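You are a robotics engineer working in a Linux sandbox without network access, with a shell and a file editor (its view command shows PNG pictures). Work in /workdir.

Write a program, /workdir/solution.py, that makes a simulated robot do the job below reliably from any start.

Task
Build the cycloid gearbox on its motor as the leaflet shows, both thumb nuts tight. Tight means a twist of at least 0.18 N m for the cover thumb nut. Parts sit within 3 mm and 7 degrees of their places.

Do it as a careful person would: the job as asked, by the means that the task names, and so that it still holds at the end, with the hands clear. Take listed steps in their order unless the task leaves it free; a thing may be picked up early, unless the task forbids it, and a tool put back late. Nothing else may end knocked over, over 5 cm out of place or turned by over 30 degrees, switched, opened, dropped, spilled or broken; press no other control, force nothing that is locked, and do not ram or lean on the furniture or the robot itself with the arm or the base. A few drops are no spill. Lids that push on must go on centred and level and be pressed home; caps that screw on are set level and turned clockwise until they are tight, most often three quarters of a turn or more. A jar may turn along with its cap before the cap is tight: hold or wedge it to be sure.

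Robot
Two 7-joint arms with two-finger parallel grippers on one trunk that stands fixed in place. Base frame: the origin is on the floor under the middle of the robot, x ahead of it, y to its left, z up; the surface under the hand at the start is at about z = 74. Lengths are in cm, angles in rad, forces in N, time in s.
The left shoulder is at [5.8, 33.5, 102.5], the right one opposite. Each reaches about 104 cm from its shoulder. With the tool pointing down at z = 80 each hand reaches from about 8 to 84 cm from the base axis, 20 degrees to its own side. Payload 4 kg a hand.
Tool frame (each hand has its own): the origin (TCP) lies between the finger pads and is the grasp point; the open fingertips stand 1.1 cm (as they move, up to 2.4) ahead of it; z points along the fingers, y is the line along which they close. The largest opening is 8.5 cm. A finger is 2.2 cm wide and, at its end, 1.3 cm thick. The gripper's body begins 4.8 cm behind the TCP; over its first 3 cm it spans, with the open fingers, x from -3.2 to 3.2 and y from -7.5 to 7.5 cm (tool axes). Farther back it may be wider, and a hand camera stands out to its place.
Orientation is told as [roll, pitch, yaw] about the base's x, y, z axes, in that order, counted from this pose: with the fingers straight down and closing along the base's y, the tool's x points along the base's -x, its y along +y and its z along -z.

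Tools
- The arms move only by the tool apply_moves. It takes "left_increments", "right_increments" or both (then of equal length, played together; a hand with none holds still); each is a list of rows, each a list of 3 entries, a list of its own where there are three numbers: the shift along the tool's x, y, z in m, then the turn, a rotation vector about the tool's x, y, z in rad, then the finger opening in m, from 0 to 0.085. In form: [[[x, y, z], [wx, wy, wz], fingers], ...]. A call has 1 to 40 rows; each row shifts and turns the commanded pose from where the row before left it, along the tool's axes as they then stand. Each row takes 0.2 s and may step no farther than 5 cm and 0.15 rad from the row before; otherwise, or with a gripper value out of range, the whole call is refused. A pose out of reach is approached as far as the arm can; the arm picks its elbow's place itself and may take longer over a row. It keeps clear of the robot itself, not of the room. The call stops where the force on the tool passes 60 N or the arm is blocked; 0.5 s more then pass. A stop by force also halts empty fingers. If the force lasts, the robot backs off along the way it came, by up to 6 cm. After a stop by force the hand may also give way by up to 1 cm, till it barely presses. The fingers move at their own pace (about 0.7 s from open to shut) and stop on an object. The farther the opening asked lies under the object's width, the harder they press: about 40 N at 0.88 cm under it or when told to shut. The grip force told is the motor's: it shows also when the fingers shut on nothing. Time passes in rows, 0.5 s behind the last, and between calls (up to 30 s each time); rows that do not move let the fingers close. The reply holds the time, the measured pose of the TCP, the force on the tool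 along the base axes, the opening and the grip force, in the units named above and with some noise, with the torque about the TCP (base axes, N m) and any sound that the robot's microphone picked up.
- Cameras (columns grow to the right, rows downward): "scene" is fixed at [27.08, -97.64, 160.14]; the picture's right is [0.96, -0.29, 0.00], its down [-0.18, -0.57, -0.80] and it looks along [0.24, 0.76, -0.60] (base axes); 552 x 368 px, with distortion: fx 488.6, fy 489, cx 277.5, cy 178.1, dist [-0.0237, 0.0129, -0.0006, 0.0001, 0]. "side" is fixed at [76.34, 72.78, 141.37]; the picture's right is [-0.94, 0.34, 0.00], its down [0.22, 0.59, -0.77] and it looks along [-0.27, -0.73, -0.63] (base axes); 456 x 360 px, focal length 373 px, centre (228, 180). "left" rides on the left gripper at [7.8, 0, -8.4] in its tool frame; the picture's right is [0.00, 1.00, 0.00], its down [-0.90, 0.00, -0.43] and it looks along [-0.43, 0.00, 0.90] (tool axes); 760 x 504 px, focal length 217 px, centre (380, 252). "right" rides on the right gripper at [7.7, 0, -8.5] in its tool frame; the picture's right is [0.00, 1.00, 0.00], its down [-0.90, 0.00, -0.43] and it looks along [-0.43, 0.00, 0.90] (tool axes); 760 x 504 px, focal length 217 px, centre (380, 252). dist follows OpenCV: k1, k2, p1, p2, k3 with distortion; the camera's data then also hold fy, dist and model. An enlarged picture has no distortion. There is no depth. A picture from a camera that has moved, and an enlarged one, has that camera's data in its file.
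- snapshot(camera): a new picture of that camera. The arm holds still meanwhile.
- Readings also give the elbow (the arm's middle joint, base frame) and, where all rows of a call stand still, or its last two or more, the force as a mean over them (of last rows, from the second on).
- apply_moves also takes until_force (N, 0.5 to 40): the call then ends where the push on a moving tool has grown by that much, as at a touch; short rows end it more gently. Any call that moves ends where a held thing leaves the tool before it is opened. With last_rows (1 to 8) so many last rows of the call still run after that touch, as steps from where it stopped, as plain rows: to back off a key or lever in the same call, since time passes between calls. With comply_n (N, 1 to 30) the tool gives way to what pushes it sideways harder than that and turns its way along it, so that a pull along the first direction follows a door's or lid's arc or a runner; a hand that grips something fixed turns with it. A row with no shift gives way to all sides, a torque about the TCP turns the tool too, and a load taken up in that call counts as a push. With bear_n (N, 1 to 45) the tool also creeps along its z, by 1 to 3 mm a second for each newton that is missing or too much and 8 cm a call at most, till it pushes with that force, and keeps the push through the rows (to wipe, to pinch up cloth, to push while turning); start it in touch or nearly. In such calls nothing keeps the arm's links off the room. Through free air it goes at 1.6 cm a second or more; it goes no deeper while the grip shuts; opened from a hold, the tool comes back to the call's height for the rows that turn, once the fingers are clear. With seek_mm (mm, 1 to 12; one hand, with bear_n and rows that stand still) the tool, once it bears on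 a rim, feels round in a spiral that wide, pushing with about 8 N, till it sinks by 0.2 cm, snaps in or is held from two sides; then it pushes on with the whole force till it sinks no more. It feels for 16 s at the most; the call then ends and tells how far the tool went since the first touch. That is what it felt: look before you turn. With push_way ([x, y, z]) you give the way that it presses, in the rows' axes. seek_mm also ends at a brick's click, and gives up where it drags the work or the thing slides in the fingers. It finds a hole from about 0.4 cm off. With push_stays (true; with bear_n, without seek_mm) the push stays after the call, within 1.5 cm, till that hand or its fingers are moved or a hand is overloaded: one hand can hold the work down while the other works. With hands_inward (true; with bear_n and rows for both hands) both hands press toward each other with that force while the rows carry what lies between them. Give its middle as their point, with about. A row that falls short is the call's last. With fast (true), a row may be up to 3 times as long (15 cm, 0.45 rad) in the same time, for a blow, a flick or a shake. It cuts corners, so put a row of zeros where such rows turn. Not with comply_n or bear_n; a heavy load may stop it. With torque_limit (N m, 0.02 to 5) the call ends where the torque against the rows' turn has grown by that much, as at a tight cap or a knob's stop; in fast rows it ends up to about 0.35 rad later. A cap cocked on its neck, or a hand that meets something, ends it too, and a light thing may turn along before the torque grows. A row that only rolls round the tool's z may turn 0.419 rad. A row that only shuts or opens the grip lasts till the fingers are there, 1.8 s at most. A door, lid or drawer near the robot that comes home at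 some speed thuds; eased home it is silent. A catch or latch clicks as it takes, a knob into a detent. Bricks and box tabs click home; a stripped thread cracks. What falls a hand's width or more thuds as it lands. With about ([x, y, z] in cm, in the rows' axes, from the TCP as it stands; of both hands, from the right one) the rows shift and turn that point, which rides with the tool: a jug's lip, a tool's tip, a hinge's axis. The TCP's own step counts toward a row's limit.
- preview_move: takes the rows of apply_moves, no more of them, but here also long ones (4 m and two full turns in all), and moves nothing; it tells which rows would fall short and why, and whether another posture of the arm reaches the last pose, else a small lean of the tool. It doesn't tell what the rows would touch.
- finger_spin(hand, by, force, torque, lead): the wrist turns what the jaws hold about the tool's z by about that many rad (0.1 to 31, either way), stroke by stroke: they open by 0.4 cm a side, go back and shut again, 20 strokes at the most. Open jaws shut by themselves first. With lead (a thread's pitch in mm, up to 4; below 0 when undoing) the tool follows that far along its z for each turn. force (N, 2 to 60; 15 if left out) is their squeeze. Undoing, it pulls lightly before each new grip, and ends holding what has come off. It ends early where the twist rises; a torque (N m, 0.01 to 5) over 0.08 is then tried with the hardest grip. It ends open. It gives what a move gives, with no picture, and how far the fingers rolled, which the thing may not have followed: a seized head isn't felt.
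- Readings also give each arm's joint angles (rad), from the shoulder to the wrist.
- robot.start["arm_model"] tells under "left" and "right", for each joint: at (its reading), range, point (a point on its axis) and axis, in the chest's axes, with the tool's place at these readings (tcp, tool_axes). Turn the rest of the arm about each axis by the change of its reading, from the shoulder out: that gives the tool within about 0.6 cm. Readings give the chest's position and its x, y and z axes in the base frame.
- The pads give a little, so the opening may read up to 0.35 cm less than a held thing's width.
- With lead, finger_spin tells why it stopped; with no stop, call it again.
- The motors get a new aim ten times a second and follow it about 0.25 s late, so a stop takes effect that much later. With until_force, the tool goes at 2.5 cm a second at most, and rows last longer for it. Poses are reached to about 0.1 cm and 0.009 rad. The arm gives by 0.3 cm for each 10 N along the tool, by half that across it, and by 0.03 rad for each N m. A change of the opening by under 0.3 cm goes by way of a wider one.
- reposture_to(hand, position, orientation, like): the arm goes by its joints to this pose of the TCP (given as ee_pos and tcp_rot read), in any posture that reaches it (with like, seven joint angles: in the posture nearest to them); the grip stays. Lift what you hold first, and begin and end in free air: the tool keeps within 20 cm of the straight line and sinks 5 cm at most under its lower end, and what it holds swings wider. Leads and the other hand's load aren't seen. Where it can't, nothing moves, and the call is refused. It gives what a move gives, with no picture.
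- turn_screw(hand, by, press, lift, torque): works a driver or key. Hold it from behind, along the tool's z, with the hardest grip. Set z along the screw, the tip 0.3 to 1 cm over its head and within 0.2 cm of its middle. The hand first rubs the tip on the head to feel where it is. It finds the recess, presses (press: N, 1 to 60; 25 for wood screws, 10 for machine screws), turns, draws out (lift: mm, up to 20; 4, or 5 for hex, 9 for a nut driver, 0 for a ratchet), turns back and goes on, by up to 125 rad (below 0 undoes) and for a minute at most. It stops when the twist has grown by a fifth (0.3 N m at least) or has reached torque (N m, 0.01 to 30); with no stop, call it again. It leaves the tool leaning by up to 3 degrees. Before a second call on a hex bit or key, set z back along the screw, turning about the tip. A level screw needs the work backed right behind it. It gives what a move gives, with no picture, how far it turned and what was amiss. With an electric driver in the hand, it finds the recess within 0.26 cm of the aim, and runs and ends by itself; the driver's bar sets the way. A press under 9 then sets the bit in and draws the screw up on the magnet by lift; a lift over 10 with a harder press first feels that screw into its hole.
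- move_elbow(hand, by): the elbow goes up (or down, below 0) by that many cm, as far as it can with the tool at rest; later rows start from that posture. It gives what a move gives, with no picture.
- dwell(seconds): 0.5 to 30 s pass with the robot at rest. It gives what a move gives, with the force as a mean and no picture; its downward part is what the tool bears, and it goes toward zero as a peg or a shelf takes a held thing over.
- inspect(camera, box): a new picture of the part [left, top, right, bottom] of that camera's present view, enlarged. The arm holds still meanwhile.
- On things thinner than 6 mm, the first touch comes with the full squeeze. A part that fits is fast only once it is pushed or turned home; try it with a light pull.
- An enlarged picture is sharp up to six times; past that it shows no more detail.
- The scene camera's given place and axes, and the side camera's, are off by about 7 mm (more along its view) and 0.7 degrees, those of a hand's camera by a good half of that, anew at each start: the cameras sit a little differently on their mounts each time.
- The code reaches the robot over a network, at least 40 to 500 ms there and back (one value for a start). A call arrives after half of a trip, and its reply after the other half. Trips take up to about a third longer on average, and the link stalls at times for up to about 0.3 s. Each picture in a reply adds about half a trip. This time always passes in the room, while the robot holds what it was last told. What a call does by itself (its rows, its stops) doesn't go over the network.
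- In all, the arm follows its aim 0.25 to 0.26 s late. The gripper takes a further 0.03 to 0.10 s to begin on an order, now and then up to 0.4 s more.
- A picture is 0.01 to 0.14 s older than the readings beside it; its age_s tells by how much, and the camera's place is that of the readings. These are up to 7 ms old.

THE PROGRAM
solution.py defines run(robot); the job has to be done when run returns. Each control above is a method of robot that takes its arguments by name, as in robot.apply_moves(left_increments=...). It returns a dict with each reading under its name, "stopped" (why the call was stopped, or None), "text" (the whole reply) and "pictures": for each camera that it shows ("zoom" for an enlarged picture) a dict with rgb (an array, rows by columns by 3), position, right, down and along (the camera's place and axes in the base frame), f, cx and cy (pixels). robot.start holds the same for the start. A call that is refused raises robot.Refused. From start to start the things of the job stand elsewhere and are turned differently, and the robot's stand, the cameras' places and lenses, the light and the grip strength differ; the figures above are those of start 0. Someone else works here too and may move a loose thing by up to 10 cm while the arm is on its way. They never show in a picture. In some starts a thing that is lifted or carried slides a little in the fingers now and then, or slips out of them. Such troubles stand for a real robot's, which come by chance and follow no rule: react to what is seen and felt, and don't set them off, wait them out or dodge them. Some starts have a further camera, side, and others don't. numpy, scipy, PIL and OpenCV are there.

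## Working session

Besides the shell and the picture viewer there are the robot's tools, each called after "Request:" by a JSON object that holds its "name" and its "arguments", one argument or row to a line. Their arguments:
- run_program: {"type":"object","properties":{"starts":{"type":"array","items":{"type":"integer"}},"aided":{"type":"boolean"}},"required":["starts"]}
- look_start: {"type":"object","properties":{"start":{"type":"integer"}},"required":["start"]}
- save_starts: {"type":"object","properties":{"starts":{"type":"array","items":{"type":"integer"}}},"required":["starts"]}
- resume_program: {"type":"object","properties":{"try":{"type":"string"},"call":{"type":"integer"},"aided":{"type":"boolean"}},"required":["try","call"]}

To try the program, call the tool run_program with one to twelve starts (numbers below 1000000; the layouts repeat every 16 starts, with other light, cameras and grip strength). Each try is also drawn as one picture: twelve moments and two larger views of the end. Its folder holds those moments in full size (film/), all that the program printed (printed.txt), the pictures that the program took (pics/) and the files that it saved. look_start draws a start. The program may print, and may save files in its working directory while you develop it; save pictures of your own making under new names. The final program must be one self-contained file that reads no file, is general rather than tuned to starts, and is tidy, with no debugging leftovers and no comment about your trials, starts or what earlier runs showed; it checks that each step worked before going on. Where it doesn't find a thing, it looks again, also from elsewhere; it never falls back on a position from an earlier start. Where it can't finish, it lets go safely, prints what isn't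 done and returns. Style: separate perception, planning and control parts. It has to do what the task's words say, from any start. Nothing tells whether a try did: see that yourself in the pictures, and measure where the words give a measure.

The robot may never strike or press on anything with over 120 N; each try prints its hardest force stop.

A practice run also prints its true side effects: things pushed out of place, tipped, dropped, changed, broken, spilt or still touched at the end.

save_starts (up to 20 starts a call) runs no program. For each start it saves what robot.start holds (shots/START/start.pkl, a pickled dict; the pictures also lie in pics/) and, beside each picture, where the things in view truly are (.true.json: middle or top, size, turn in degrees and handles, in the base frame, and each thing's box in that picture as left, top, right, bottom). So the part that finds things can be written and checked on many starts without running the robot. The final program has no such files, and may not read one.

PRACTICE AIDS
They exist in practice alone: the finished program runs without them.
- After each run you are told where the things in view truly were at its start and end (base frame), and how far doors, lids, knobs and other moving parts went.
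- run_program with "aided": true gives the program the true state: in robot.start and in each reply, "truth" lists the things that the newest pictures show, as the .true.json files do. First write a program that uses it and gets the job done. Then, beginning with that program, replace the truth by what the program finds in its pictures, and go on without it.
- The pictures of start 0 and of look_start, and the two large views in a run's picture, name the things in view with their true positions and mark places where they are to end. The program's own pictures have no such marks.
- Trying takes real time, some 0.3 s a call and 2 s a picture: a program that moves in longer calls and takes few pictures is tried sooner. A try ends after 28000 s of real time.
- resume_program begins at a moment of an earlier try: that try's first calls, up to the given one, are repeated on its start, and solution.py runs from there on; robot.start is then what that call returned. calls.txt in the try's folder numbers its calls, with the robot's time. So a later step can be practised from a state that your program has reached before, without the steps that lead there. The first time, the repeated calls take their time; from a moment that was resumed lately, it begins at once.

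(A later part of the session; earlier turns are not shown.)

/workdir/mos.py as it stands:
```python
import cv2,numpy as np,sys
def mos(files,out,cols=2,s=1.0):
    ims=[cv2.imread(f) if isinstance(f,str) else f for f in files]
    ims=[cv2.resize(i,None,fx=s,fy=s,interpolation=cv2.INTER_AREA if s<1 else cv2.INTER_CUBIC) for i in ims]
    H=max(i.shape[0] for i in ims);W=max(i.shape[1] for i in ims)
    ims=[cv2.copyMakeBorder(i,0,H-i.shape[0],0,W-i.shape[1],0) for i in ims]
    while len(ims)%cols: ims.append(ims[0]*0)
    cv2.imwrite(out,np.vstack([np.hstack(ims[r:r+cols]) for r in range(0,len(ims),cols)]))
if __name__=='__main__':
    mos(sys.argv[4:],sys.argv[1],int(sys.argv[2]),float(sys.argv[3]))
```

```bash
cd /workdir && cat src/g_control.py src/h_job.py
```

```text
# ======================================================================================
# Control: one hand's moves, grip and camera
# ======================================================================================

LEFT_THE_TOOL = "left the tool"
NUT_TORQUE = 0.3
DRAG_FORCE = 4.0
ELBOW_UP = [-0.5, 0.05, -0.3, 1.7, 0.0, 1.4, 0.3]


class Unfinished(Exception):
    """The job cannot go on."""


class Trouble(Exception):
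    """A step did not work; the job decides whether to try it again."""


class Lost(Trouble):
    """A thing is not where it should be."""

    def __init__(self, thing, how):
        super().__init__(f"the {thing.kind.name} {how}")
        self.thing = thing


class Hand:
    def __init__(self, robot, side):
        self.robot, self.side = robot, side
        self.reach = Reach(side, robot.start)
        self.rest = tool_pose((36, 42 * self.reach.sign, TABLE_HEIGHT + 34), np.pi)
        self.take_in(robot.start)
        self.aim = self.tool
        self.grip = min(self.opening, 8.5)
        lens = robot.start["pictures"][side]
        self.lens = {key: lens[key] for key in ("f", "cx", "cy")}
        self.size = np.array(lens["rgb"].shape[1::-1])
        self.camera_on_tool = inverse(self.tool) @ stated_camera(lens)
        self.mount = np.zeros(6)
        self.housing = self.wood_tone = None
        self.held = self.hold = None

    def take_in(self, reply):
        self.reply = reply  # DBG
        rotation = Rotation.from_euler("xyz", reply[self.side + "_tcp_rot"]).as_matrix()
        self.tool = pose(reply[self.side + "_ee_pos"], rotation @ FINGERS_DOWN)
        self.force = np.array(reply[self.side + "_contact_force"], float)
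        self.opening = reply[self.side + "_opening"]
        forearm_roll, wrist_bend, self.last_joint = reply[self.side + "_joint angles"][4:]
        self.wrist_flipped = wrist_bend < 0 and abs(forearm_roll) > 1.3
        return reply

    def ask(self, control, **arguments):
        try:
            return getattr(self.robot, control)(**arguments)
        except self.robot.Refused as refusal:
            self.aim = self.tool
            raise Trouble(f"{control} was refused: {refusal}") from None

    def call(self, control, **arguments):
        """Uses a control that moves the hand by itself."""
        reply = self.take_in(self.ask(control, hand=self.side, **arguments))
        self.aim = self.tool
        return reply

    def grips(self, thing):
        return abs(self.opening - thing.width) < 0.55

    def play(self, poses, grip=None, **options):
        """Sends the hand through `poses`, a row each; gives why it stopped, or None."""
        self.grip = self.grip if grip is None else float(np.clip(grip, 0, 8.5))
        for first in range(0, len(poses), 40):
            rows, start = [], self.tool
            for target in poses[first:first + 40]:
                step = inverse(self.aim) @ target
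                rows.append([(step[:3, 3] / 100).tolist(), turn_vector(step[:3, :3]).tolist(), self.grip / 100])
                self.aim = target
            reply = self.take_in(self.ask("apply_moves", **{self.side + "_increments": rows}, **options))
            if reply["stopped"] and 'as much as was asked' not in reply["stopped"]: log('STOP', reply["stopped"], self.opening, self.tool[:3, 3])  # DBG
            if 'sound' in reply['text'] or 'heard' in reply['text']: log('SOUND', reply['text'][-200:])  # DBG
            if reply["stopped"] and "until_force" in options and distance(self.aim, self.tool) < 0.3:
                self.aim = raised(self.aim, self.tool[2, 3] - self.aim[2, 3])
            elif reply["stopped"]:
                self.aim = self.tool
            if self.held and (not self.grips(self.held) or LEFT_THE_TOOL in (reply["stopped"] or "")):
                lost, self.held = self.held, None
                lost.frame = shifted(self.part, (start - self.tool)[:3, 3] / 2)
                raise Lost(lost, "has slipped out of the fingers")
            if reply["stopped"]:
                return reply["stopped"]
        return None

    def path(self, targets, pace, turn_pace=0.14):
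        """Rows to each of `targets` in turn."""
        by_joint = self.reach.middle_yaw(self.aim) - self.reach.sign * self.last_joint
        poses, yaw = [], by_joint + wrap(tool_angles(self.aim)[0] - by_joint)
        for start, end in zip([self.aim, *targets], targets):
            leg, yaw = self.reach.between(start, end, yaw, pace, turn_pace)
            poses += leg
        return poses

    def error(self, target):
        return norm(target[:3, 3] - self.tool[:3, 3]), norm(turn_vector(target[:3, :3] @ self.tool[:3, :3].T))

    def move(self, *targets, grip=None, pace=4.5):
        """Moves through free air, and lets the arm come to rest."""
        for limits in ((0.35, 0.015), (0.8, 0.05)):
            stop = self.play(self.path(targets, pace) + 3 * [targets[-1]], grip)
            if stop and LEFT_THE_TOOL not in stop:
                raise Trouble(f"the {self.side} hand was stopped: {stop}")
            shift, angle = self.error(targets[-1])
            log('    moved', (self.tool - self.aim)[:3, 3], round(angle, 3))  # DBG
            self.aim = self.tool
            if shift < limits[0] and angle < limits[1]:
                return
            targets = targets if stop else targets[-1:]
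        raise Trouble(f"the {self.side} hand fell {shift:.1f} cm and {angle:.2f} rad short")

    def settle(self, target):
        """The joints creep for a while after a move, so it corrects them till the hand stays at `target`."""
        for _ in range(3):
            self.move(target, pace=0.7)
            if distance(self.tool, target) < 0.06:
                return

    def trim(self, target, within=0.07, tries=4):
        """Corrects the last fraction of a millimetre."""
        for _ in range(tries):
            miss = target[:3, 3] - self.tool[:3, 3]
            if norm(miss[:2]) < within and abs(miss[2]) < 0.1:
                break
            self.play([shifted(self.aim, 0.7 * miss)])

    def lower(self, target, force, pace=0.5):
        """Moves gently until it is there or touches something; tells whether it touched."""
        return self.play(self.path([target], pace), until_force=force) is not None

    @property
    def part(self):
        """The pose of what it holds."""
        return self.tool @ inverse(self.hold)

    def tap(self, target, start, end, force=3):
        """Rises to `start` over `target`, and comes down gently to `end` or till it touches."""
        above = raised(target, start)
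        depths = np.cumsum(np.r_[5 * [0.12], 30 * [0.3]])
        rows = [raised(self.aim, above[2, 3] - self.aim[2, 3]), above, above]
        rows += [raised(above, -depth) for depth in depths[depths < start - end]] + [raised(target, end)]
        self.play(rows, until_force=force)
        self.aim = shifted(self.aim, (self.tool - self.aim)[:3, 3] * [0.45, 0.45, 0])

    def drag(self, start, shift):
        """Comes down to about `start` and, bearing lightly on what it meets there, moves by `shift`."""
        if self.lower(raised(start, -0.5), 2, 0.25):
            self.play(3 * [self.aim] + self.path([shifted(self.aim, shift)], 0.25), bear_n=DRAG_FORCE)
            log('dragged', self.tool[:3, 3] - start[:3, 3], self.force)  # DBG
        self.aim = self.tool
        self.lift()

    def points(self, opening):
        """The gripper and what it holds, in the tool's frame."""
        load = [carry(inverse(self.hold), self.held.kind.skin[0])] if self.held else []
        return np.vstack([gripper_points(round(opening, 1)), gripper_points(round(self.opening, 1))] + load)

    def set_grip(self, opening):
        self.play([self.aim], opening)

    def view_from(self, tool):
        """The camera's whole view, without a picture, with the hand at `tool`."""
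        camera = tool @ self.camera_on_tool
        picture = dict(self.lens, rgb=np.empty((*self.size[::-1], 0)), position=camera[:3, 3],
                       right=camera[:3, 0], down=camera[:3, 1], along=camera[:3, 2])
        return View(picture, self.mount, tool)

    def picture(self, middle, zoom):
        half = self.size / (2 * zoom)
        middle = np.clip(middle, half, self.size - half)
        box = [float(edge) for edge in (*(middle - half), *(middle + half))]
        picture = self.ask("inspect", camera=self.side, box=box)["pictures"]["zoom"]
        return View(picture, self.mount, stated_camera(picture) @ inverse(self.camera_on_tool))

    def look(self, points):
        """An enlarged picture that just holds `points`."""
        pixels = self.view_from(self.tool).project(np.reshape(points, (-1, 3)))
        low, high = pixels.min(0), pixels.max(0)
        zoom = np.clip(np.min(self.size / np.maximum(high - low, 1)), 1, 6)
        return self.picture((low + high) / 2, zoom)

    def let_go(self, opening):
        self.held = None
        self.set_grip(opening)

    def take_posture(self):
        """Goes from free air to its place of rest, in the posture that all plans count on."""
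        self.call("reposture_to", position=self.rest[:3, 3].tolist(), orientation=[0.0, 0.0, np.pi], like=ELBOW_UP)

    def unwind(self):
        """Rises, rolling the last joint away from its stop, and gets a flipped wrist back into its usual posture."""
        roll = -self.reach.sign * self.last_joint / 50
        self.play([self.reach.drawn_in(raised(self.aim, 1.5 * row)) @ upright((0, 0, 0), roll * row)
                   for row in range(1, 16)])
        self.aim = self.tool
        if self.tool[2, 3] < TABLE_HEIGHT + 20:
            raise Trouble(f"the {self.side} hand cannot rise")
        self.take_posture()

    def lift(self):
        if self.wrist_flipped:
            self.unwind()
        else:
            self.move(self.reach.drawn_in(raised(self.aim, HOVER)), pace=1.5)

    def check_hold(self):
        """Measures how the part sits in the fingers."""
        kind, frame = self.held.kind, self.part
        view = self.look(carry(frame, kind.surround(0.6)))
        score, found = fit_in_hand(view, kind, frame, self.opening)
        d = lambda f: np.r_[self.tool[:3, :3].T @ (f[:3, 3] - frame[:3, 3]), self.tool[:3, :3].T @ turn_vector(f[:3, :3] @ frame[:3, :3].T)]  # DBG
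        log('hold', view.n, f'{score:.2f}', d(found), self.opening, 'abs', carry(inverse(self.tool), found[:3, 3]))  # DBG
        dbg_held(self, found)  # DBG
        slide = (found - frame)[:3, 3] @ self.tool[:3, 0]
        if score < 0.45 or abs(slide) > 0.3 or lean_of(inverse(frame) @ found) > 0.045:
            raise Trouble(f"the {kind.name} has slid in the fingers")
        self.hold = inverse(found) @ self.tool


# ======================================================================================
# Control: putting a part in by feel
# ======================================================================================

HOME_WITHIN = {ROLLER: 0.4, FLANGE: 0.27, BEARING: 0.22}


def feed(hand, seat, level, middle):
    """Taps the part down, a little elsewhere each time, till it has gone in.

    The cover has to meet two studs at once, so it is also tried a little turned."""
    kind, finder = hand.held.kind, HoleFinder(middle, hand.tool[:3, 0])
    force, twist = 8 if kind in CAMS else 3, 0.0
    for count in range(20):
        if kind is COVER and level > 1 and count % 4 == 0:
            finder, twist = HoleFinder(middle, hand.tool[:3, 0]), (0, -0.007, 0.007, -0.014, 0.014)[count // 4]
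        aim = shifted(seat, finder.next_aim()) @ upright((0, 0, 0), twist) @ hand.hold
        hand.tap(aim, level + 0.3, 0 if kind is BEARING else -0.3, force)
        stop = hand.part[:3, 3] - seat[:3, 3]
        log('  tap', (aim @ inverse(hand.hold))[:2, 3] - seat[:2, 3], stop, hand.force, turn_vector(hand.part[:3, :3] @ seat[:3, :3].T))  # DBG
        if stop[2] < HOME_WITHIN.get(kind, 0.15):
            return
        if stop[2] < level - 0.4:
            finder, level = HoleFinder(stop, hand.tool[:3, 0]), stop[2]
            force = force if kind is ROLLER else 8
        finder.note(stop, hand.force)
        level = max(stop[2] for stop in finder.stops)
    raise Trouble(f"the {kind.name} does not go in")


def feed_roller(hand, seat, level):
    """Lowers a roller well clear of the discs, since a push on them turns the cams, and then finds its hole."""
    outward = unit((seat - hand.housing)[:3, 3] * [1, 1, 0])
    beside = shifted(seat, 0.25 * outward) @ hand.hold
    hand.move(raised(beside, level + 0.5), pace=0.7)
    if not hand.lower(raised(beside, ROLLER_DEPTH + 0.45), 3, 0.35):
        level = ROLLER_DEPTH
        hand.settle(raised(shifted(beside, -0.1 * outward), level + 0.4))
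    feed(hand, seat, level, 0.04 * outward)


def work_loose(hand):
    """Turns a disc to and fro while drawing it off its cam, so that the cam is not drawn along."""
    start = hand.aim @ inverse(hand.hold)
    hand.play([raised(start, 0.04 * row) @ upright((0, 0, 0), 0.14 * np.sin(row * np.pi / 2)) @ hand.hold
               for row in range(1, 33)])


def start_nut(hand, seat, level):
    """Sets a nut on its stud, till a light pull no longer lifts it."""
    finder = HoleFinder(np.zeros(3), hand.tool[:3, 0])
    for _ in range(20):
        hand.tap(shifted(seat, finder.next_aim()) @ hand.hold, level + 0.35, 0.0)
        finder.note(hand.part[:3, 3] - seat[:3, 3], hand.force)
        level = max(stop[2] for stop in finder.stops)
        log('  tap', finder.stops[-1], hand.force)  # DBG
        if hand.lower(raised(hand.aim, 0.45), 4, 0.15):
            hand.held = None
            return
    raise Trouble("the thumb nut does not take the thread")


def tighten(hand, seat):
    """Runs a nut down its stud; it is tight once the twist has been reached twice with the nut at the cover."""
    grasp, height, tight = seat @ hand.hold, 0.55, 0
    for _ in range(12):
        reply = hand.call("finger_spin", by=0.6 * TAU if tight else 2.5 * TAU, force=15, torque=NUT_TORQUE, lead=1.0)
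        hand.grip = hand.opening
        log('  spin', hand.part[:3, 3] - seat[:3, 3], reply['stopped'], reply['text'].split('fingers rolled')[1][:24].split())  # DBG
        height = max(0.0, height - 0.1 * reply["fingers rolled"] / TAU)
        tight += height < 0.25 and "torque asked for" in (reply["stopped"] or "")
        if tight == 2:
            return
        hand.move(shifted(hand.aim, seat[:3, 3] + (height + (grasp - seat)[2, 3]) * UP - hand.aim[:3, 3]))
    raise Unfinished("a thumb nut does not come tight")


# ======================================================================================
# The job
# ======================================================================================

SURVEY = {"right": [(58, -34), (80, -34), (80, 0), (58, 0)], "left": [(58, 34), (80, 34)]}
CALIBRATION = [(0.0, 0.0, (3, 0, 18)), (1.2, 0.35, (0, 5, 12)), (2.3, 0.0, (0, 0, 10)), (1.8, -0.3, (8, -6, 15)),
               (0.0, 0.0, (0, 0, 10)), (-1.2, -0.35, (0, -5, 12)), (-1.8, 0.3, (8, 6, 19)), (-2.3, 0.0, (0, 0, 10))]
< truncated lines 311-380 >
...3]
        views = [hand.look(middle + ring(5.0, 12)) for roll, lean, spot in CALIBRATION
                 if self.face(hand, middle, spot, (roll + twist,), lean * heading(hand.reach.bearing(middle)))]
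        mount, housing, miss = calibrate(views, housing_shape(), self.bench.housing)
        log('calib', hand.side, len(views), mount, housing[:3, 3], yaw_of(housing), miss)  # DBG
        if miss < 1.5:
            hand.mount, hand.housing = mount, fit_flat([view.remount(mount) for view in views], housing)
            log('flat', yaw_of(hand.housing))  # DBG
            self.adopt(hand)
        return miss < 1.5

    def examine(self, hand, thing):
        """Measures a standing thing from close by."""
        kind, frame = thing.kind, upright((*thing.frame[:2, 3], self.bench.floor_of(thing)))
        view = hand.look(carry(frame, kind.surround(1.3)))
        score, frame = fit_standing(view, kind, frame, 1.5, hand.opening)
        log('examine', view.n, kind.name, f'{score:.2f}', frame[:3, 3], np.degrees(yaw_of(frame)).round(1))  # DBG
        if score < 0.55:
            self.bench.refuted.append(thing.frame)
            raise Lost(thing, "is not where it was")
        hub_up = kind is NUT and edge_score(view, NUT_HUB, frame, hand.opening) > 0.2
        thing.frame = frame @ kind.resting(np.pi) if hub_up else frame

    def pin_down(self, kind, middle):
        """Looks from three sides for a part that lies any way up near `middle`; gives the score and the pose."""
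        hand, radius = self.hand_for(middle), 3.3 + 0.2 * kind.radius
        area = middle + ring(radius + max(kind.radius, kind.height / 2) + 1, 12)
        views = [hand.look(area) for spot in THREE_SIDES if self.face(hand, middle, spot)]
        if len(views) < 2:
            return 0.0, None
        score, frame = locate(views, hand.wood_tone, kind, middle, radius, Room(self.bench))
        dbg_locate(self, views, kind, middle, radius, score, frame, hand.wood_tone)  # DBG
        return score, frame

    def likely_places(self, kind, place):
        """Where to look for a part that was last seen at `place`; the likeliest first."""
        def nearest_first(points):
            return sorted(points, key=lambda point: norm(point[:2] - place[:2]))

        def strays(spot):
            tops = self.wide_views(self.hand_for(spot), [spot])
            self.bench.take_in(tops, but=kind)
            dbg_wide(self, tops, kind)  # DBG
            return nearest_first(point for top in tops for point in self.bench.strays(top, kind))

        yield from strays(place)
        yield np.array([*place[:2], self.bench.table + 2.3])
        hiding = nearest_first(self.bench.hiding_places())
        yield from (point for point in hiding if norm(point[:2] - place[:2]) < 10)
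        for spot in nearest_first(np.vstack(list(SURVEY.values()))):
            yield from strays(spot)
        yield from hiding

    def look_for(self, kind):
        """Searches till a part shows plainly, or else takes the best that it has seen."""
        tried, best = [], (0.42 if kind is ROLLER else 0.54, None)
        for middle in self.likely_places(kind, self.last_seen.get(kind, self.bench.housing[:3, 3])):
            if all(norm(middle - other) > 2.0 for other in tried):
                tried.append(middle)
                best = max(best, self.pin_down(kind, middle), key=lambda fit: fit[0])
                if best[0] > 0.565:
                    break
        if best[1] is None:
            raise Unfinished(f"the {kind.name} is nowhere to be seen")
        self.bench.loose.append(Thing(kind, best[1]))

    # Taking and setting down

    def draw_out(self, thing):
        """Draws a thing that leaves the fingers no room into the open, if there is a way."""
        plan = drag_plan(self.hands, self.bench, thing)
        if plan:
            hand, start, shift = plan
            log('drag', hand.side, start[:3, 3], tool_angles(start), shift)  # DBG
            self.go(hand, raised(start, HOVER), 0.0)
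            hand.drag(start, shift)
            thing.frame = shifted(thing.frame, shift)

    def approach(self, thing, step):
        """Brings a hand over a thing, and measures it from there if it stands; gives the plan for it."""
        near = None
        for _ in range(5):
            plan = make_plan(self.hands, self.bench, thing, step, near)
            if plan is None and step and self.bench.neighbour_of(thing):
                return self.approach(self.bench.neighbour_of(thing), None)
            if plan is None:
                self.draw_out(thing)
                raise Lost(thing, "could not be taken as it lay")
            hand, hover = plan.hand, raised(plan.grasp, HOVER)
            log('plan', hand.side, plan.grip and tuple(plan.grip)[:2], plan.grasp[:3, 3], np.round(tool_angles(plan.grasp)[0], 2), tool_angles(plan.grasp)[1], None if plan.spot is None else (plan.spot[:2, 3], round(lean_of(plan.spot), 2)))  # DBG
            shift, angle = hand.error(hover)
            if near is hand and shift < 1.5 and angle < 0.3:
                return plan
            thing.width = (plan.grip or thing.kind).width
            self.go(hand, hover, open_for(thing))
            if not self.bench.floor_of(thing):
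                return plan
            self.examine(hand, thing)
            near = hand
        raise Lost(thing, "keeps changing its place")

    def take(self, thing, step):
        """Picks a thing up, or what is in the way of that; gives the plan that it followed."""
        plan = self.approach(thing, step)
        hand, thing, hover = plan.hand, plan.thing, raised(plan.grasp, HOVER)
        hand.move(hover, pace=1.0)
        if not hand.lower(plan.grasp, 6):
            hand.trim(plan.grasp)
        elif hand.error(plan.grasp)[0] > 0.25:
            self.bench.bumps.append(plan.grasp)
            raise Lost(thing, "could not be reached: the fingers met something")
        hand.set_grip(max(0, thing.width - 1.3))
        log('grip', hand.opening, hand.reply[hand.side + '_grip_force'], hand.force, hand.tool[:3, 3] - plan.grasp[:3, 3])  # DBG
        if not hand.grips(thing):
            raise Lost(thing, "did not come between the fingers")
        hand.held, hand.hold = thing, inverse(thing.frame if plan.frame is None else plan.frame) @ hand.tool
        if thing.kind in DISCS and norm((thing.frame - self.bench.housing)[:2, 3]) < 0.6:
            work_loose(hand)
        hand.move(hover, pace=1.5)
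        return plan

    def set_down(self, hand, spot):
        thing, goal = hand.held, spot @ hand.hold
        self.go(hand, raised(goal, 2.0))
        touched = hand.lower(raised(goal, -0.9), 2, 0.25)
        log('down', hand.part[:3, 3] - spot[:3, 3], hand.force)  # DBG
        if not touched or hand.tool[2, 3] - goal[2, 3] > 1.1:
            self.bench.bumps.append(goal)
            raise Trouble(f"the {thing.kind.name} does not meet the bench where it should")
        thing.frame = upright((*hand.part[:2, 3], self.bench.table), yaw_of(spot)) if lean_of(spot) < 1 else spot
        hand.let_go(open_for(thing))
        hand.lift()
        if lean_of(spot) > 1:
            raise Lost(thing, "may have rolled")

    def put_aside(self, hand):
        """Sets what the hand holds down on a free spot."""
        room, kind = Room(self.bench, hand.held), hand.held.kind
        spots = free_spots(room, kind, [hand], hand.part[:3, 3])
        for lean in (0.0, *kind.rests):
            spot = best_spot(hand, room, kind, hand.hold, open_for(hand.held), spots, lean)
            if spot is not None:
                return self.set_down(hand, spot)
        raise Unfinished(f"no place to set the {kind.name} down")

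    # Putting in

    def line_up(self, hand, step):
        """Brings the part over its place; gives the pose of its seat."""
        for _ in range(2 if step.kind is FLANGE else 1):
            merit, seat = best_seat(hand, Room(self.bench, hand.held), step, hand.hold)
            if not np.isfinite(merit):
                raise Trouble(f"no room for the fingers with the {step.kind.name}")
            self.go(hand, raised(seat, step.lead_in + 1.5) @ hand.hold)
            hand.check_hold()
        return seat

    def put_in(self, hand, step):
        """Puts what the hand holds into the gearbox; gives the pose of its seat."""
        thing, seat, middle = hand.held, self.line_up(hand, step), np.zeros(3)
        if thing.kind in (*DISCS, BEARING):
            middle = (self.bench.housing @ self.bench.fitted[-1].frame - seat)[:3, 3] * [1, 1, 0]
        if thing.kind is ROLLER:
            feed_roller(hand, seat, step.lead_in)
        else:
            hand.settle(raised(shifted(seat, middle), step.lead_in + 0.5) @ hand.hold)
            if thing.kind is NUT:
                start_nut(hand, seat, step.lead_in)
            else:
                feed(hand, seat, step.lead_in, middle)
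        self.bench.loose.remove(thing)
        thing.frame = raised(inverse(self.bench.housing) @ seat, -step.drop)
        self.bench.fitted.append(thing)
        return seat

    def sees_in_place(self, hand, thing):
        """Measures where a part of the gearbox sits; tells whether that is its place."""
        housing, kind = self.bench.housing, thing.kind
        view = hand.look(carry(housing @ thing.frame, kind.surround(0.3 * kind.radius)))
        screens = [(HOUSING.shape, housing)] + [(other.kind.shape, housing @ other.frame)
                                                for other in self.bench.fitted if other is not thing]
        score, frame = fit_standing(view, kind, housing @ thing.frame, 0.5, hand.opening, screens)
        frame = inverse(housing) @ frame
        log('fitted', view.n, kind.name, f'{score:.2f}', frame[:3, 3], np.degrees(wrap(yaw_of(frame) - np.pi * (kind in DISCS), kind.period or TAU)).round(1))  # DBG
        twist = wrap(yaw_of(frame) - yaw_of(thing.frame), kind.period) if kind.period else 0.0
        seen = score > 0.38 and distance(frame, thing.frame) < 0.28 and abs(twist) < 0.7
        if seen:
            thing.frame = frame
        return seen

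    def confirm(self, hand, thing):
        """Looks at a part of the gearbox, from above too where the hand's own place does not do."""
        if thing.kind not in CAMS + DISCS and self.sees_in_place(hand, thing):
            return True
        point = carry(self.bench.housing @ thing.frame, thing.kind.shape.middle)
        return any(self.face(hand, point, spot) and self.sees_in_place(hand, thing)
                   for spot in ((7.8, 0, 9), (3, 2, 9)))

    def check_work(self, hand, most_twist):
        """Looks at the part just fitted, and at the cam in a disc, which the disc may have pushed round.

        What does not sit right counts as not fitted, so its step is done again."""
        fitted = self.bench.fitted
        if not self.confirm(hand, fitted[-1]):
            lost = fitted.pop()
            self.last_seen[lost.kind] = (self.bench.housing @ lost.frame)[:3, 3]
        elif twist_of(fitted[-1]) > most_twist:
            self.bench.loosen(1)
        elif fitted[-1].kind in DISCS and (not self.confirm(hand, fitted[-2]) or twist_of(fitted[-2]) > most_twist):
            self.bench.loosen(2)

    # The steps

    def recover(self, trouble):
        """Gets the hand free and empty, and strikes what is lost from the bench."""
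        hand = self.active
        print(f"Trying again: {trouble}.")
        log('TROUBLE', trouble, hand.tool[:3, 3], hand.opening)  # DBG
        if isinstance(trouble, Lost) and trouble.thing in self.bench.loose:
            self.bench.loose.remove(trouble.thing)
            self.last_seen[trouble.thing.kind] = carry(trouble.thing.frame, trouble.thing.kind.shape.middle)
            hand.set_grip(open_for(trouble.thing))
        hand.lift()
        if hand.held:
            self.put_aside(hand)

    def fit(self, step):
        """Gets a part into the gearbox, by way of the bench where it must; gives the hand and the seat."""
        trouble, snags = None, collections.Counter()
        for _ in range(14):
            try:
                if trouble:
                    self.recover(trouble)
                    trouble = None
                while step.kind.name in self.bench.missing():
                    self.look_for(step.kind)
                place = self.bench.housing @ step.seat
                thing = min((thing for thing in self.bench.loose if thing.kind is step.kind),
                            key=lambda thing: (bool(self.bench.floor_of(thing)), distance(thing.frame, place)))
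                plan = self.take(thing, step)
                if plan.spot is None:
                    return plan.hand, self.put_in(plan.hand, step)
                self.set_down(plan.hand, plan.spot)
            except Trouble as new_trouble:
                trouble = new_trouble
                snags[str(trouble)] += 1
                if snags[str(trouble)] > 3:
                    break
        raise Unfinished(f"the {step.kind.name} could not be fitted: {trouble}")

    def do(self, step):
        """Makes one try at a step; the last tries may use up more of the tolerance."""
        number = len(self.bench.fitted)
        self.tries[number] += 1
        if self.tries[number] > 5:
            raise Unfinished(f"the {step.kind.name} does not sit in its place")
        if self.tries[number] > 1:
            print(f"Fitting the {step.kind.name} again.")
        hand, seat = self.fit(step)
        if step.kind is NUT:
            tighten(hand, seat)
            hand.lift()
            if not self.confirm(hand, self.bench.fitted[-1]):
                print("A thumb nut has come tight, but the pictures do not show it plainly in its place.")
        else:
            hand.let_go(release_for(step.kind))
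            hand.lift()
            self.check_work(hand, 0.065 + 0.01 * self.tries[number])

    def withdraw(self):
        """Sets down what is still held, and takes the hand clear."""
        hand = self.active
        for _ in range(3 if hand else 0):
            try:
                if hand.held:
                    hand.lift()
                    self.put_aside(hand)
                self.go(hand, hand.rest)
                break
            except (Trouble, Unfinished) as trouble:
                print(trouble)


def run(robot):
    job, steps, done = Job(robot), STEPS, 0
    try:
        job.begin()
        steps = ordered_steps(job.hands, job.bench)
        while done < len(steps):
            log('== step', done, round(_time.time() - _T0))  # DBG
            job.do(steps[done])
            done = len(job.bench.fitted)
        log('DONE', round(_time.time() - _T0))  # DBG
        print("The gearbox is built and both thumb nuts are tight.")
    except (Trouble, Unfinished) as trouble:
        log('GAVE UP', trouble)  # DBG
        print(f"Stopped: {trouble}. Not done: {', '.join(step.kind.name for step in steps[done:])}.")
    job.withdraw()
```

```bash
cd /workdir && cat dev.py dbg.py probe.py probe_flip.py ed.py; cat runs/046_start122/printed.txt | tail; ls runs/046_start122; tail -30 runs/046_start122/calls.txt
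```

```text
import glob,pickle,json,sys
exec(''.join(open(f).read() for f in sorted(glob.glob('/workdir/src/[a-h]_*.py'))))
from mos import mos
np.set_printoptions(suppress=True,precision=3,linewidth=160)
def load(f): return pickle.load(open(f,'rb'))
def overlay(v,items,s=2,crop=True,pad=25,size=None):
    im=cv2.resize(v.rgb[:,:,::-1],None,fx=s,fy=s,interpolation=cv2.INTER_CUBIC);al=[]
    for it in items:
        o=Outline(v,*it);al.append(o.pixels)
        for u in o.pixels: cv2.circle(im,(int(round((u[0]+.5)*s-.5)),int(round((u[1]+.5)*s-.5))),1,(255,0,255),-1)
    al=np.vstack(al)
    if crop and len(al):
        a=np.maximum((al.min(0)-pad)*s,0).astype(int);b=((al.max(0)+pad)*s).astype(int);im=im[a[1]:b[1],a[0]:b[0]]
    if size: k=size/max(im.shape[:2]);im=cv2.resize(im,None,fx=k,fy=k,interpolation=cv2.INTER_AREA)
    return im
def V(run,n):
    d=load(glob.glob(f'/workdir/runs/{run}{"" if "start" in run else "*"}/v{n:03d}.pkl')[0]);d['rgb']=cv2.imdecode(d['png'],cv2.IMREAD_UNCHANGED)
    v=View(d,d['mount'],d['tool']);v.d=d;return v
def truth(start):
    T={}
    for f in glob.glob(f'/workdir/shots/{start%16}/pics/*.true.json'):
        for t in json.load(open(f))['things']: T[(t['name'],tuple(t['centre']))]=t
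    return list(T.values())
import pickle, time as _time
_N=[0]
_pic=Hand.picture
def _picture(self,middle,zoom):
    v=_pic(self,middle,zoom);_N[0]+=1
    import sys
    who=[];f=sys._getframe(1)
    while f and len(who)<4:
        if f.f_code.co_name not in('look','_picture'): who.append(f.f_code.co_name)
        f=f.f_back
    v.n=_N[0]
    ok,buf=cv2.imencode('.png',v.rgb)
    c=v.stated
    pickle.dump(dict(png=buf,f=v.focal,cx=v.centre[0]+.5,cy=v.centre[1]+.5,position=c[:3,3],right=c[:3,0],down=c[:3,1],along=c[:3,2],mount=self.mount,tool=v.tool,opening=self.opening,side=self.side,who=who,housing=self.housing,clock=self.reply['clock']),open('v%03d.pkl'%_N[0],'wb'))
    return v
Hand.picture=_picture
np.set_printoptions(suppress=True,precision=3,linewidth=160)
_C=[0]
_LOG=open('log.txt','w')
def log(*a):
    print(f'[{_C[0]}]',*a,file=_LOG,flush=True)
class Counted:
    def __init__(s,r): s._r=r;s.start=r.start;s.Refused=r.Refused
    def __getattr__(s,n):
        f=getattr(s._r,n)
        def g(**k):
            _C[0]+=1;r=f(**k)
            if n=='inspect': _T[:]=[r.get('truth',[])]
            if 'truth' in r and _C[0]>55:
                t=[x for x in truth_of(r,('cam','disc'))]
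                if t and t!=_L[0]: _L[0]=t;log('      truth',n,t)
            if n not in('inspect',):
                open('replies.txt','a').write(f"[{_C[0]}] {n} {({a:(b if 'incr' not in a else len(b)) for a,b in k.items()})}\n{r['text']}\n")
            return r
        return g
_T=[[]];_L=[None]
def _things():
    t=_T[0];return t.get('things',[]) if isinstance(t,dict) else t
def dbg_held(hand,found):
    k=hand.held.kind;mid=carry(found,[0,0,k.height/2])
    c=[x for x in _things() if norm(np.array(x['centre'])-mid)<1.5 and k.name.split()[0] in x['name']]
    if c: log('      theld',np.round(hand.tool[:3,:3].T@(np.array(c[0]['centre'])-mid),2),'tilt',c[0]['tilt'],round(np.degrees(lean_of(found)),1))
def dbg_all():
    log('      all',[(x['name'][:6],x['centre'],x['yaw'],x['tilt']) for x in _things() if x['tilt']>3 or x['centre'][2]<76.5])
_T0=_time.time()
def dbg_bench(b): return dict(table=b.table,housing=b.housing,rack=b.rack,margin=b.margin.astype(np.float16),clutter=b.clutter.astype(np.float16),loose=[(t.kind.name,t.frame) for t in b.loose],fitted=[(t.kind.name,t.frame) for t in b.fitted])
def dbg_wide(job,tops,kind):
    log('wide',_N[0],kind.name,[p.round(1) for t in tops for p in job.bench.strays(t,kind)],'true',[(x['centre'],x['tilt'],x['yaw']) for x in _things() if kind.name.split()[0] in x['name'] and not(kind is ROLLER and x['tilt']<3 and x['centre'][2] in(76.9,81.5))])
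    pickle.dump(dict(n=_N[0],kind=kind.name,truth=_things(),**dbg_bench(job.bench)),open(f'wide{_N[0]:03d}.pkl','wb'))
def dbg_locate(job,views,kind,middle,radius,score,frame,wood):
    b=job.bench;key=kind.name.split()[-1] if kind not in CAMS+DISCS else kind.name.split()[0]
    mid=None if frame is None else carry(frame,[0,0,kind.height/2])
    c=sorted([x for x in _things() if key in x['name'] and (key!='cover' or 'nut' not in x['name'])],key=lambda x:norm(np.array(x['centre'])-(middle if mid is None else mid)))[:1]
    log('locate',[v.n for v in views],kind.name,'at',middle.round(1),f'{score:.2f}',None if mid is None else (mid.round(2),round(np.degrees(lean_of(frame)))),'true',[(x['centre'],x['tilt']) for x in c])
    pickle.dump(dict(n=[v.n for v in views],kind=kind.name,middle=middle,radius=radius,score=score,frame=frame,truth=_things(),wood=wood,**dbg_bench(b)),open(f'loc{views[0].n:03d}.pkl','wb'))
def truth_of(r,names=('cam','disc')):
    t=r.get('truth',[]);t=t.get('things',[]) if isinstance(t,dict) else t
    return [(x['name'][:6],x['centre'],x['yaw'],x['tilt']) for x in t if any(n in x['name'] for n in names) and x['centre'][2]>79.5]
_run=run
def run(robot):
    try: _run(Counted(robot))
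    except Exception:
        import traceback;log(traceback.format_exc());raise
def _flip(robot):
    now=robot.start
    old=pickle.load(open('/workdir/shots/5/start.pkl','rb')) if False else None
    st=dict(now);st['arm_model']={'right':{'point':[0,[5.75,-33.47,0]]},'left':{'point':[0,[5.82,33.51,0]]}}
    cam=dict(f=217,cx=380,cy=252,rgb=np.zeros((504,760,3),np.uint8),position=[0,0,0],right=[1,0,0],down=[0,1,0],along=[0,0,1])
    st['pictures']={'left':cam,'right':cam};robot.start=st
    job=Job(robot);hand=job.hands[0];job.active=hand
    J=lambda t:print(t,hand.reply['right_joint angles'],hand.tool[:3,3].round(1),hand.wrist_flipped,hand.reply['stopped'])
    J('start')
    job.recover(Trouble('x'));J('recovered')
    rng=np.random.default_rng(1)
    for n in range(8):
        p=np.array([rng.uniform(70,82),rng.uniform(-35,-10),98]);be=hand.reach.bearing(p)
        tool=tool_pose(p,be-3+rng.uniform(-1,1),tilt_toward(heading(be+rng.uniform(.3,.8)*(-1)**n),1.45))
        try:
            job.go(hand,tool);J('tilted')
            job.go(hand,tool_pose((66,-50,92),3.06));J('down')
            job.go(hand,tool_pose((60,-20,92),2.0));J('next')
        except Trouble as t:
            print(t);job.recover(t);J('recovered')
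    job.withdraw();J('end')
def run(robot):
    try: _flip(Counted(robot))
    except Exception:
        import traceback;print(traceback.format_exc());raise
def sub(f,a,b,n=1):
    f='/workdir/src/'+f if '/' not in f else f
    s=open(f).read();assert a in s,(f,a);open(f,'w').write(s.replace(a,b,n))
def between(f,a,b,new):
    f='/workdir/src/'+f if '/' not in f else f
    s=open(f).read();i=s.index(a);j=s.index(b,i+1) if b else len(s);open(f,'w').write(s[:i]+new+s[j:])
Trying again: the blue disc has slid in the fingers.
Fitting the green cam again.
Fitting the blue disc again.
Trying again: the blue disc has slid in the fingers.
Trying again: the roller has slipped out of the fingers.
Trying again: the roller has slipped out of the fingers.
Trying again: the roller cannot be taken as it lies.
Trying again: the roller cannot be taken as it lies.
Trying again: the roller cannot be taken as it lies.
Stopped: the roller could not be fitted: the roller cannot be taken as it lies. Not done: roller, roller, flange, bearing, cover, thumb nut, thumb nut.
calls.txt
film
film.png
pics
printed.txt
solution.py
448 1040.1 s inspect
449 1044.3 s apply_moves
450 1044.6 s inspect
451 1046.9 s apply_moves
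452 1048.4 s apply_moves
453 1048.7 s inspect
454 1051.0 s apply_moves
455 1051.2 s inspect
456 1065.6 s apply_moves
457 1067.5 s apply_moves
458 1069.9 s apply_moves
459 1070.2 s inspect
460 1074.6 s apply_moves
461 1074.9 s inspect
462 1077.2 s apply_moves
463 1077.6 s inspect
464 1080.0 s apply_moves
465 1080.2 s inspect
466 1094.8 s apply_moves
467 1096.7 s apply_moves
468 1099.1 s apply_moves
469 1099.4 s inspect
470 1104.0 s apply_moves
471 1104.2 s inspect
472 1106.5 s apply_moves
473 1106.8 s inspect
474 1109.1 s apply_moves
475 1109.4 s inspect
476 1125.7 s apply_moves
477 1127.3 s apply_moves
```

```bash
cd /workdir && sed -n 1,85p src/h_job.py; cat src/d_survey.py | sed -n 1,200p
```

```text
# ======================================================================================
# The job
# ======================================================================================

SURVEY = {"right": [(58, -34), (80, -34), (80, 0), (58, 0)], "left": [(58, 34), (80, 34)]}
CALIBRATION = [(0.0, 0.0, (3, 0, 18)), (1.2, 0.35, (0, 5, 12)), (2.3, 0.0, (0, 0, 10)), (1.8, -0.3, (8, -6, 15)),
               (0.0, 0.0, (0, 0, 10)), (-1.2, -0.35, (0, -5, 12)), (-1.8, 0.3, (8, 6, 19)), (-2.3, 0.0, (0, 0, 10))]
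THREE_SIDES = [(3, 8, 13), (13, 0, 13), (3, -8, 13)]


class Job:
    def __init__(self, robot):
        self.hands = [Hand(robot, side) for side in SIDES]
        self.bench = Bench()
        self.active = None
        self.last_seen = {}
        self.tries = collections.Counter()

    # Getting about and looking

    def go(self, hand, goal, grip=None):
        """Takes a hand to `goal` over everything on the bench, once the other hand is out of the way."""
        if self.active not in (hand, None):
            self.go(self.active, self.active.rest)
        self.active = hand
        if hand.wrist_flipped:
            hand.unwind()
        self.adopt(hand)
        points = hand.points(hand.opening if grip is None else grip)
        way = route(hand, Room(self.bench, hand.held), goal, points)
        if way is None:
            raise Trouble(f"no free way for the {hand.side} hand")
        hand.move(*way, grip=grip)

    def adopt(self, hand):
        """Each arm has the housing a little elsewhere in its own readings."""
        if hand.housing is not None:
            self.bench.housing, self.bench.table = hand.housing, hand.housing[2, 3] - PLATE_HEIGHT

    def hand_for(self, place):
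        return min(self.hands, key=lambda hand: norm(hand.reach.shoulder[:2] - place[:2]) - 12 * (hand is self.active))

    def face(self, hand, point, spot, rolls=(0.0, 0.8, -0.8, 1.6, -1.6), lean=(0, 0, 0)):
        """Brings `point` to `spot` of the tool's frame, if there is a pose for that with room around it."""
        room = Room(self.bench)
        for tool in hand.reach.vantages(point, spot, rolls, lean):
            if room.clearance([tool], gripper_points(8.5))[0] > 0.6:
                self.go(hand, tool, 8.5)
                return True
        return False

    def wide_views(self, hand, places):
        """Views from high over `places`; a hand's first ones tell it the colour of the wood."""
        views = [hand.picture((380, 140), 1.8) for place in places
                 if self.face(hand, np.array([*place[:2], self.bench.table]), (5, 0, 33), (0.0,))]
        if views and hand.wood_tone is None:
            hand.wood_tone = commonest_tone(views)
        return [TopView(view, self.bench.table, hand.wood_tone) for view in views]

    def begin(self):
        """Finds the things on the bench and calibrates both cameras on the housing."""
        for hand in self.hands:
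            hand.take_posture()
        for shift in ((0, 0), (-6, 11), (4, -11)):
            if self.bench.missing():
                self.bench.take_in([view for hand in self.hands
                                    for view in self.wide_views(hand, np.add(SURVEY[hand.side], shift))])
                log('missing', self.bench.missing())  # DBG
        if self.bench.housing is None or self.bench.rack is None:
            raise Trouble("not found: " + ", ".join(self.bench.missing()))
        for hand in self.hands[::-1]:
            if not (self.calibrate(hand, 0.0) or self.calibrate(hand, 0.3)):
                raise Trouble(f"the {hand.side} camera could not be calibrated")

    def calibrate(self, hand, twist):
        """Finds how the hand's camera sits on its mount, and the housing as this arm reads it."""
        middle = self.bench.housing[:3, 3]
        views = [hand.look(middle + ring(5.0, 12)) for roll, lean, spot in CALIBRATION
                 if self.face(hand, middle, spot, (roll + twist,), lean * heading(hand.reach.bearing(middle)))]
        mount, housing, miss = calibrate(views, housing_shape(), self.bench.housing)
        log('calib', hand.side, len(views), mount, housing[:3, 3], yaw_of(housing), miss)  # DBG
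        if miss < 1.5:
            hand.mount, hand.housing = mount, fit_flat([view.remount(mount) for view in views], housing)
            log('flat', yaw_of(hand.housing))  # DBG
            self.adopt(hand)
# ======================================================================================
# Perception: finding the things on the bench
# ======================================================================================

HUES = {"green": (-0.98, -0.2), "yellow": (0.04, -1.0), "orange": (0.92, -0.39), "red": (0.94, 0.35),
        "grey": (-0.47, 0.88)}
CLUTTER_SLOPE = 3.5


def has_hue(chroma, colour):
    """Against the wood, blue is a vivid grey."""
    colour = colour if colour in HUES else "grey"
    hue = (chroma @ np.array(list(HUES.values()), np.float32).T).argmax(-1)
    return (hue == list(HUES).index(colour)) & (norm(chroma) > (0.115 if colour == "grey" else 0.2))


def large_regions(mask, least):
    """The connected parts of a mask that have more than `least` cells."""
    _, labels, boxes, _ = cv2.connectedComponentsWithStats(mask.astype(np.uint8), connectivity=4)
    return (mask > 0) & (boxes[:, 4] > least)[labels]


def commonest_tone(views):
    seen = np.vstack([view.tones[::5, ::5].reshape(-1, 3) for view in views])
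    tone = np.median(seen, 0)
    for _ in range(3):
        tone = np.median(seen[np.argsort(norm((seen - tone)[:, 1:]))[:len(seen) // 2]], 0)
    return tone


class TopView(View):
    """A view as its camera would take it looking straight down, with colours told from the wood's."""

    def __init__(self, view, table, wood_tone, grain=0.1, span=42):
        size = np.array(view.rgb.shape[1::-1])
        corners = view.on_level(np.array([[0, 0], [1, 0], [0, 1], [1, 1]]) * size, table)[:, :2]
        low, high = np.maximum(corners.min(0), view.eye[:2] - span), np.minimum(corners.max(0), view.eye[:2] + span)
        x, y = np.meshgrid(np.arange(low[0], high[0], grain), np.arange(high[1], low[1], -grain))
        ground = np.dstack([x, y, np.full_like(x, table)])
        pixels = view.project(ground)
        shrink = max(view.cm_per_pixel(ground[len(x) // 2, x.shape[1] // 2]), 1e-3) / grain
        super().__init__(dict(rgb=sample(cv2.GaussianBlur(view.rgb, (0, 0), max(0.1, 0.4 / shrink - 0.3)), pixels),
                              f=(view.eye[2] - table) / grain, cx=(view.eye[0] - low[0]) / grain + 0.5,
                              cy=(high[1] - view.eye[1]) / grain + 0.5, position=view.eye,
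                              right=[1, 0, 0], down=[0, -1, 0], along=[0, 0, -1]))
        self.table, self.grain, self.valid = table, grain, view.shows(pixels)
        self.colours = self.tones - wood_tone
        self.wood = self.valid & (norm(self.colours[..., 1:]) < 0.115) & (self.colours[..., 0] > -0.8)

    def shows(self, pixels, border=2):
        spots = np.clip(np.round(pixels).astype(int), 0, np.array(self.valid.shape[::-1]) - 1)
        return super().shows(pixels, border) & self.valid[spots[..., 1], spots[..., 0]]

    def patches(self, without=()):
        """Each patch that is not wood, nor one of the things in `without`."""
        patches, chroma, covered = [], self.colours[..., 1:], np.zeros(self.valid.shape, np.uint8)
        for thing in without:
            pixels = self.project(carry(thing.frame, thing.kind.skin[0]))
            cv2.fillConvexPoly(covered, cv2.convexHull(np.round(pixels).astype(np.int32)), 1)
        free = self.valid & (cv2.dilate(covered, np.ones((9, 9))) == 0)
        for colour in HUES:
            mask = free & has_hue(chroma, colour)
            _, labels, boxes, middles = cv2.connectedComponentsWithStats(mask.astype(np.uint8))
            for label in np.flatnonzero(boxes[1:, 4] * self.grain ** 2 > 0.15) + 1:
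                left, top, width, height, area = boxes[label]
                window = np.s_[max(0, top - 9):top + height + 9, max(0, left - 9):left + width + 9]
                inside = (labels[window] == label).astype(np.uint8)
                around = cv2.dilate(inside, np.ones((17, 17))) > cv2.dilate(inside, np.ones((7, 7)))
                vivid = np.percentile(norm(chroma[window][inside > 0]), 80)
                patches.append(Patch("blue" if colour == "grey" and vivid > 0.38 else colour, area * self.grain ** 2,
                                     middles[label], self.grain * max(width, height),
                                     self.wood[window][around].mean() if around.any() else 0.0))
        return patches

    def tint(self, kind, frame):
        """The share of a part's upper faces that show in its colour."""
        points, normals = kind.skin
        rise = normals @ frame[2, :3]
        chroma = sample(self.colours, self.project(carry(frame, points[rise > rise.max() - 0.15]))[None])[0, :, 1:]
        least, most = {"grey": (0, 0.55), "blue": (0.38, np.inf)}.get(kind.colour, (0, np.inf))
        return np.mean(has_hue(chroma, kind.colour) & (least < norm(chroma)) & (norm(chroma) < most))


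Patch = collections.namedtuple("Patch", "colour area middle length wood")
Sighting = collections.namedtuple("Sighting", "score kind frame")
PATCH_AREAS = {YELLOW_CAM: (2.5, 10), GREEN_CAM: (2.5, 10), ORANGE_DISC: (10, 36), BLUE_DISC: (14, 160),
               FLANGE: (12, 45), BEARING: (6, 16), NUT: (3, 11), COVER: (55, 300), HOUSING: (55, 300)}
STRAY_AREAS = {ROLLER: (0.45, 9), **{kind: (least / 3, 1.5 * most) for kind, (least, most) in PATCH_AREAS.items()}}


def sightings(top):
    """Tries the shape of each kind on each patch of its colour and size."""
    found = []
    for patch, (kind, (least, most)) in itertools.product(top.patches(), PATCH_AREAS.items()):
        if patch.colour == kind.colour and least < patch.area < most and patch.wood > 0.25:
            foot = top.table + (PLATE_HEIGHT if kind is HOUSING else 0)
            middle = top.on_level(patch.middle, foot + kind.shape.middle[2]) - kind.shape.middle
            frames = [upright(middle, yaw) for yaw in kind.yaws(0.3 / kind.radius)]
            radius = 1.2 + max(0.0, patch.length / 2 - 0.7 * kind.radius) * (kind.radius > 2.5)
            found += [Sighting(score, kind, frame) for score, frame in search(top, kind.shape, frames, radius, 0.1)[:1]
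                      if score > (0.62 if kind is BEARING else 0.46)]
    return sorted(found, key=lambda sighting: -sighting.score)


def roller_tops(top, height):
    return [top.on_level(patch.middle, height) for patch in top.patches()
            if patch.colour == "grey" and patch.area < 2.0 and patch.wood > 0.6]


def fit_rack(tops, table):
    """The pose of the rack whose slots lie under most of `tops`, and how many slots those are."""
    tops, slots = np.reshape(tops, (-1, 3))[:, :2] @ [1, 1j], RACK_SLOTS[:, :2] @ [1, 1j]
    best = None, 0, 0
    for first, second in itertools.permutations(tops, 2):
        for one, other in ((0, 6), (0, 4), (2, 6)):
            spin = (second - first) / (slots[other] - slots[one])
            if abs(abs(spin) - 1) < 0.08:
                gaps = np.abs((slots - slots[one])[:, None] * spin + first - tops)
                near = gaps.min(1) < 0.8
                merit = near.sum() - 0.1 * gaps.min(1)[near].sum()
                if merit > best[2]:
                    best = (slots[near], tops[gaps.argmin(1)[near]]), near.sum(), merit
    if best[0] is None:
        return None, 0
    model, seen = best[0]
    yaw = np.angle(np.sum((seen - seen.mean()) * np.conj(model - model.mean())))
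    middle = seen.mean() - model.mean() * np.exp(1j * yaw)
    return upright([middle.real, middle.imag, table], yaw), best[1]


def attitudes(kind):
    """Shapes by which a part is told, each with rotations that cover the ways in which it may have come to lie."""
    spins = [0.0] if kind.rests else kind.yaws(0.13)
    rotations = [turn(lean * axis) @ turn(spin * UP) for lean in np.arange(0, kind.most_lean + 0.01, TAU / 32)
                 for axis in ring(1.0, max(1, round(32 * np.sin(lean)))) for spin in spins]
    return [(kind.tumbled, rotations)] + [(kind.shape, [np.eye(3)])] * (kind is ROLLER)


def guess_poses(tops, kind, middle, places, table):
    """For each attitude of a part, the score and the pose at the best of `places` for its middle."""
    extent, radius = middle + ring(max(kind.radius, kind.height), 8), np.abs(places - middle).max() + 2.0
    sliders = [Slider(top, top.project(extent), top.grain, radius, top.grain) for top in tops]
    for shape, rotations in attitudes(kind):
        rise = shape.middle - kind.tumbled.middle
        cells = [slider.cells(top.project(places + rise) - top.project(middle + rise))
                 for top, slider in zip(tops, sliders)]
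        for rotation in rotations:
            frame = pose(middle - rotation @ kind.tumbled.middle, rotation)
            outlines = [Outline(top, shape, frame) for top in tops]
            total = sum((slider.scores(outline) / max(len(outline.points), 8))[cell]
                        for slider, outline, cell in zip(sliders, outlines, cells))
            lowest = places[:, 2] + ((kind.skin[0] - kind.tumbled.middle) @ rotation[2]).min()
            total = np.where(lowest > table - 0.25, total, -1.0)
            yield total.max(), shape, shifted(frame, places[total.argmax()] - middle)


def locate(views, wood_tone, kind, middle, radius, room):
    """The score and the pose of a part that lies any way up, about `middle` and where `room` has space for it.

    A pose in which it rests flat is preferred, and one that accounts for more edges."""
    def credit(frame):
        core = carry(frame, np.outer((0.5 if lean_of(frame) < 0.01 else 0.1, 0.5, 0.9), kind.height * UP))
        return room.could_hold(kind, core[None])[0] * min(1.0, 2 * np.mean([top.tint(kind, frame) for top in tops]))

    def rated(shape, frame, handicap):
        strengths = np.concatenate([edge_strengths(top, shape, frame) for top in tops])
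        score = credit(frame) * strengths.mean()
        return (score - handicap) * len(strengths) ** 0.25, score, frame

    grain = max(0.08, kind.radius / 30)
    across, upward = np.arange(-radius, radius, grain), np.arange(-2.4, 2.5, 2 * grain)
    places = middle + np.stack(np.meshgrid(across, across, upward), -1).reshape(-1, 3)
    places = places[room.could_hold(kind, places[:, None])]
    tops, fits = [TopView(view, middle[2], wood_tone, grain) for view in views], [(0.0, 0.0, None)]
    guesses = guess_poses(tops, kind, middle, places, room.bench.table) if len(places) else []
    for _, shape, frame in sorted(guesses, key=lambda guess: -guess[0] * credit(guess[2]))[:10]:
        free = shape is kind.tumbled
        frame = refine(views, shape, frame, np.repeat([0.4, 0.15 * free], 3), (0.25, 0.12, 0.06))[0]
        fits += [rated(shape, frame, 0.08)] if free else []
        fits += [rated(shape, refine(views, shape, flat, (0.3, 0.3, 0, 0, 0, 0.1), (0.12, 0.06))[0], 0.0)
                 for flat in room.rests_near(kind, frame)]
    return max(fits, key=lambda fit: fit[0])[1:]


class Thing:
    """A part where it lies; `width` is what the fingers span as they take it."""

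    def __init__(self, kind, frame):
        self.kind, self.frame, self.width = kind, frame, kind.width


class Bench:
    """What is known of the bench: the housing, the rack, the loose things and the bare wood.

    `bumps` are the poses in which a hand met something unforeseen, `refuted` those in which a close look
    did not find a thing."""

    CELL = 0.5
    GRID = np.dstack(np.meshgrid(np.arange(30, 115, CELL), np.arange(-75, 75, CELL), indexing="ij"))
```

```bash
cd /workdir && ls runs/046_start122/pics | wc -l; ls runs/046_start122/pics | tail -30; ls runs/046_start122/pics | head -40; cat runs/046_start122/pics/$(ls runs/046_start122/pics | grep json | tail -1)
```

```text
188
482_zoom.json
482_zoom.png
484_zoom.json
484_zoom.png
486_zoom.json
486_zoom.png
498_zoom.json
498_zoom.png
501_zoom.json
501_zoom.png
504_zoom.json
504_zoom.png
506_zoom.json
506_zoom.png
510_zoom.json
510_zoom.png
512_zoom.json
512_zoom.png
514_zoom.json
514_zoom.png
516_zoom.json
516_zoom.png
520_zoom.json
520_zoom.png
523_zoom.json
523_zoom.png
525_zoom.json
525_zoom.png
527_zoom.json
527_zoom.png
000_left.json
000_left.png
000_right.json
000_right.png
000_scene.json
000_scene.png
000_side.json
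000_side.png
006_zoom.json
006_zoom.png
008_zoom.json
008_zoom.png
011_zoom.json
011_zoom.png
014_zoom.json
014_zoom.png
018_zoom.json
018_zoom.png
021_zoom.json
021_zoom.png
024_zoom.json
024_zoom.png
026_zoom.json
026_zoom.png
029_zoom.json
029_zoom.png
031_zoom.json
031_zoom.png
034_zoom.json
034_zoom.png
036_zoom.json
036_zoom.png
039_zoom.json
039_zoom.png
041_zoom.json
041_zoom.png
045_zoom.json
045_zoom.png
048_zoom.json
048_zoom.png
{"position": [59.56, -7.54, 97.67], "right": [0.6527, -0.7576, 0.0018], "down": [-0.6851, -0.5892, 0.4284], "along": [-0.3234, -0.2809, -0.9035], "f": 801.0, "cx": 688.7, "cy": 475.6, "age_s": 0.029}
```

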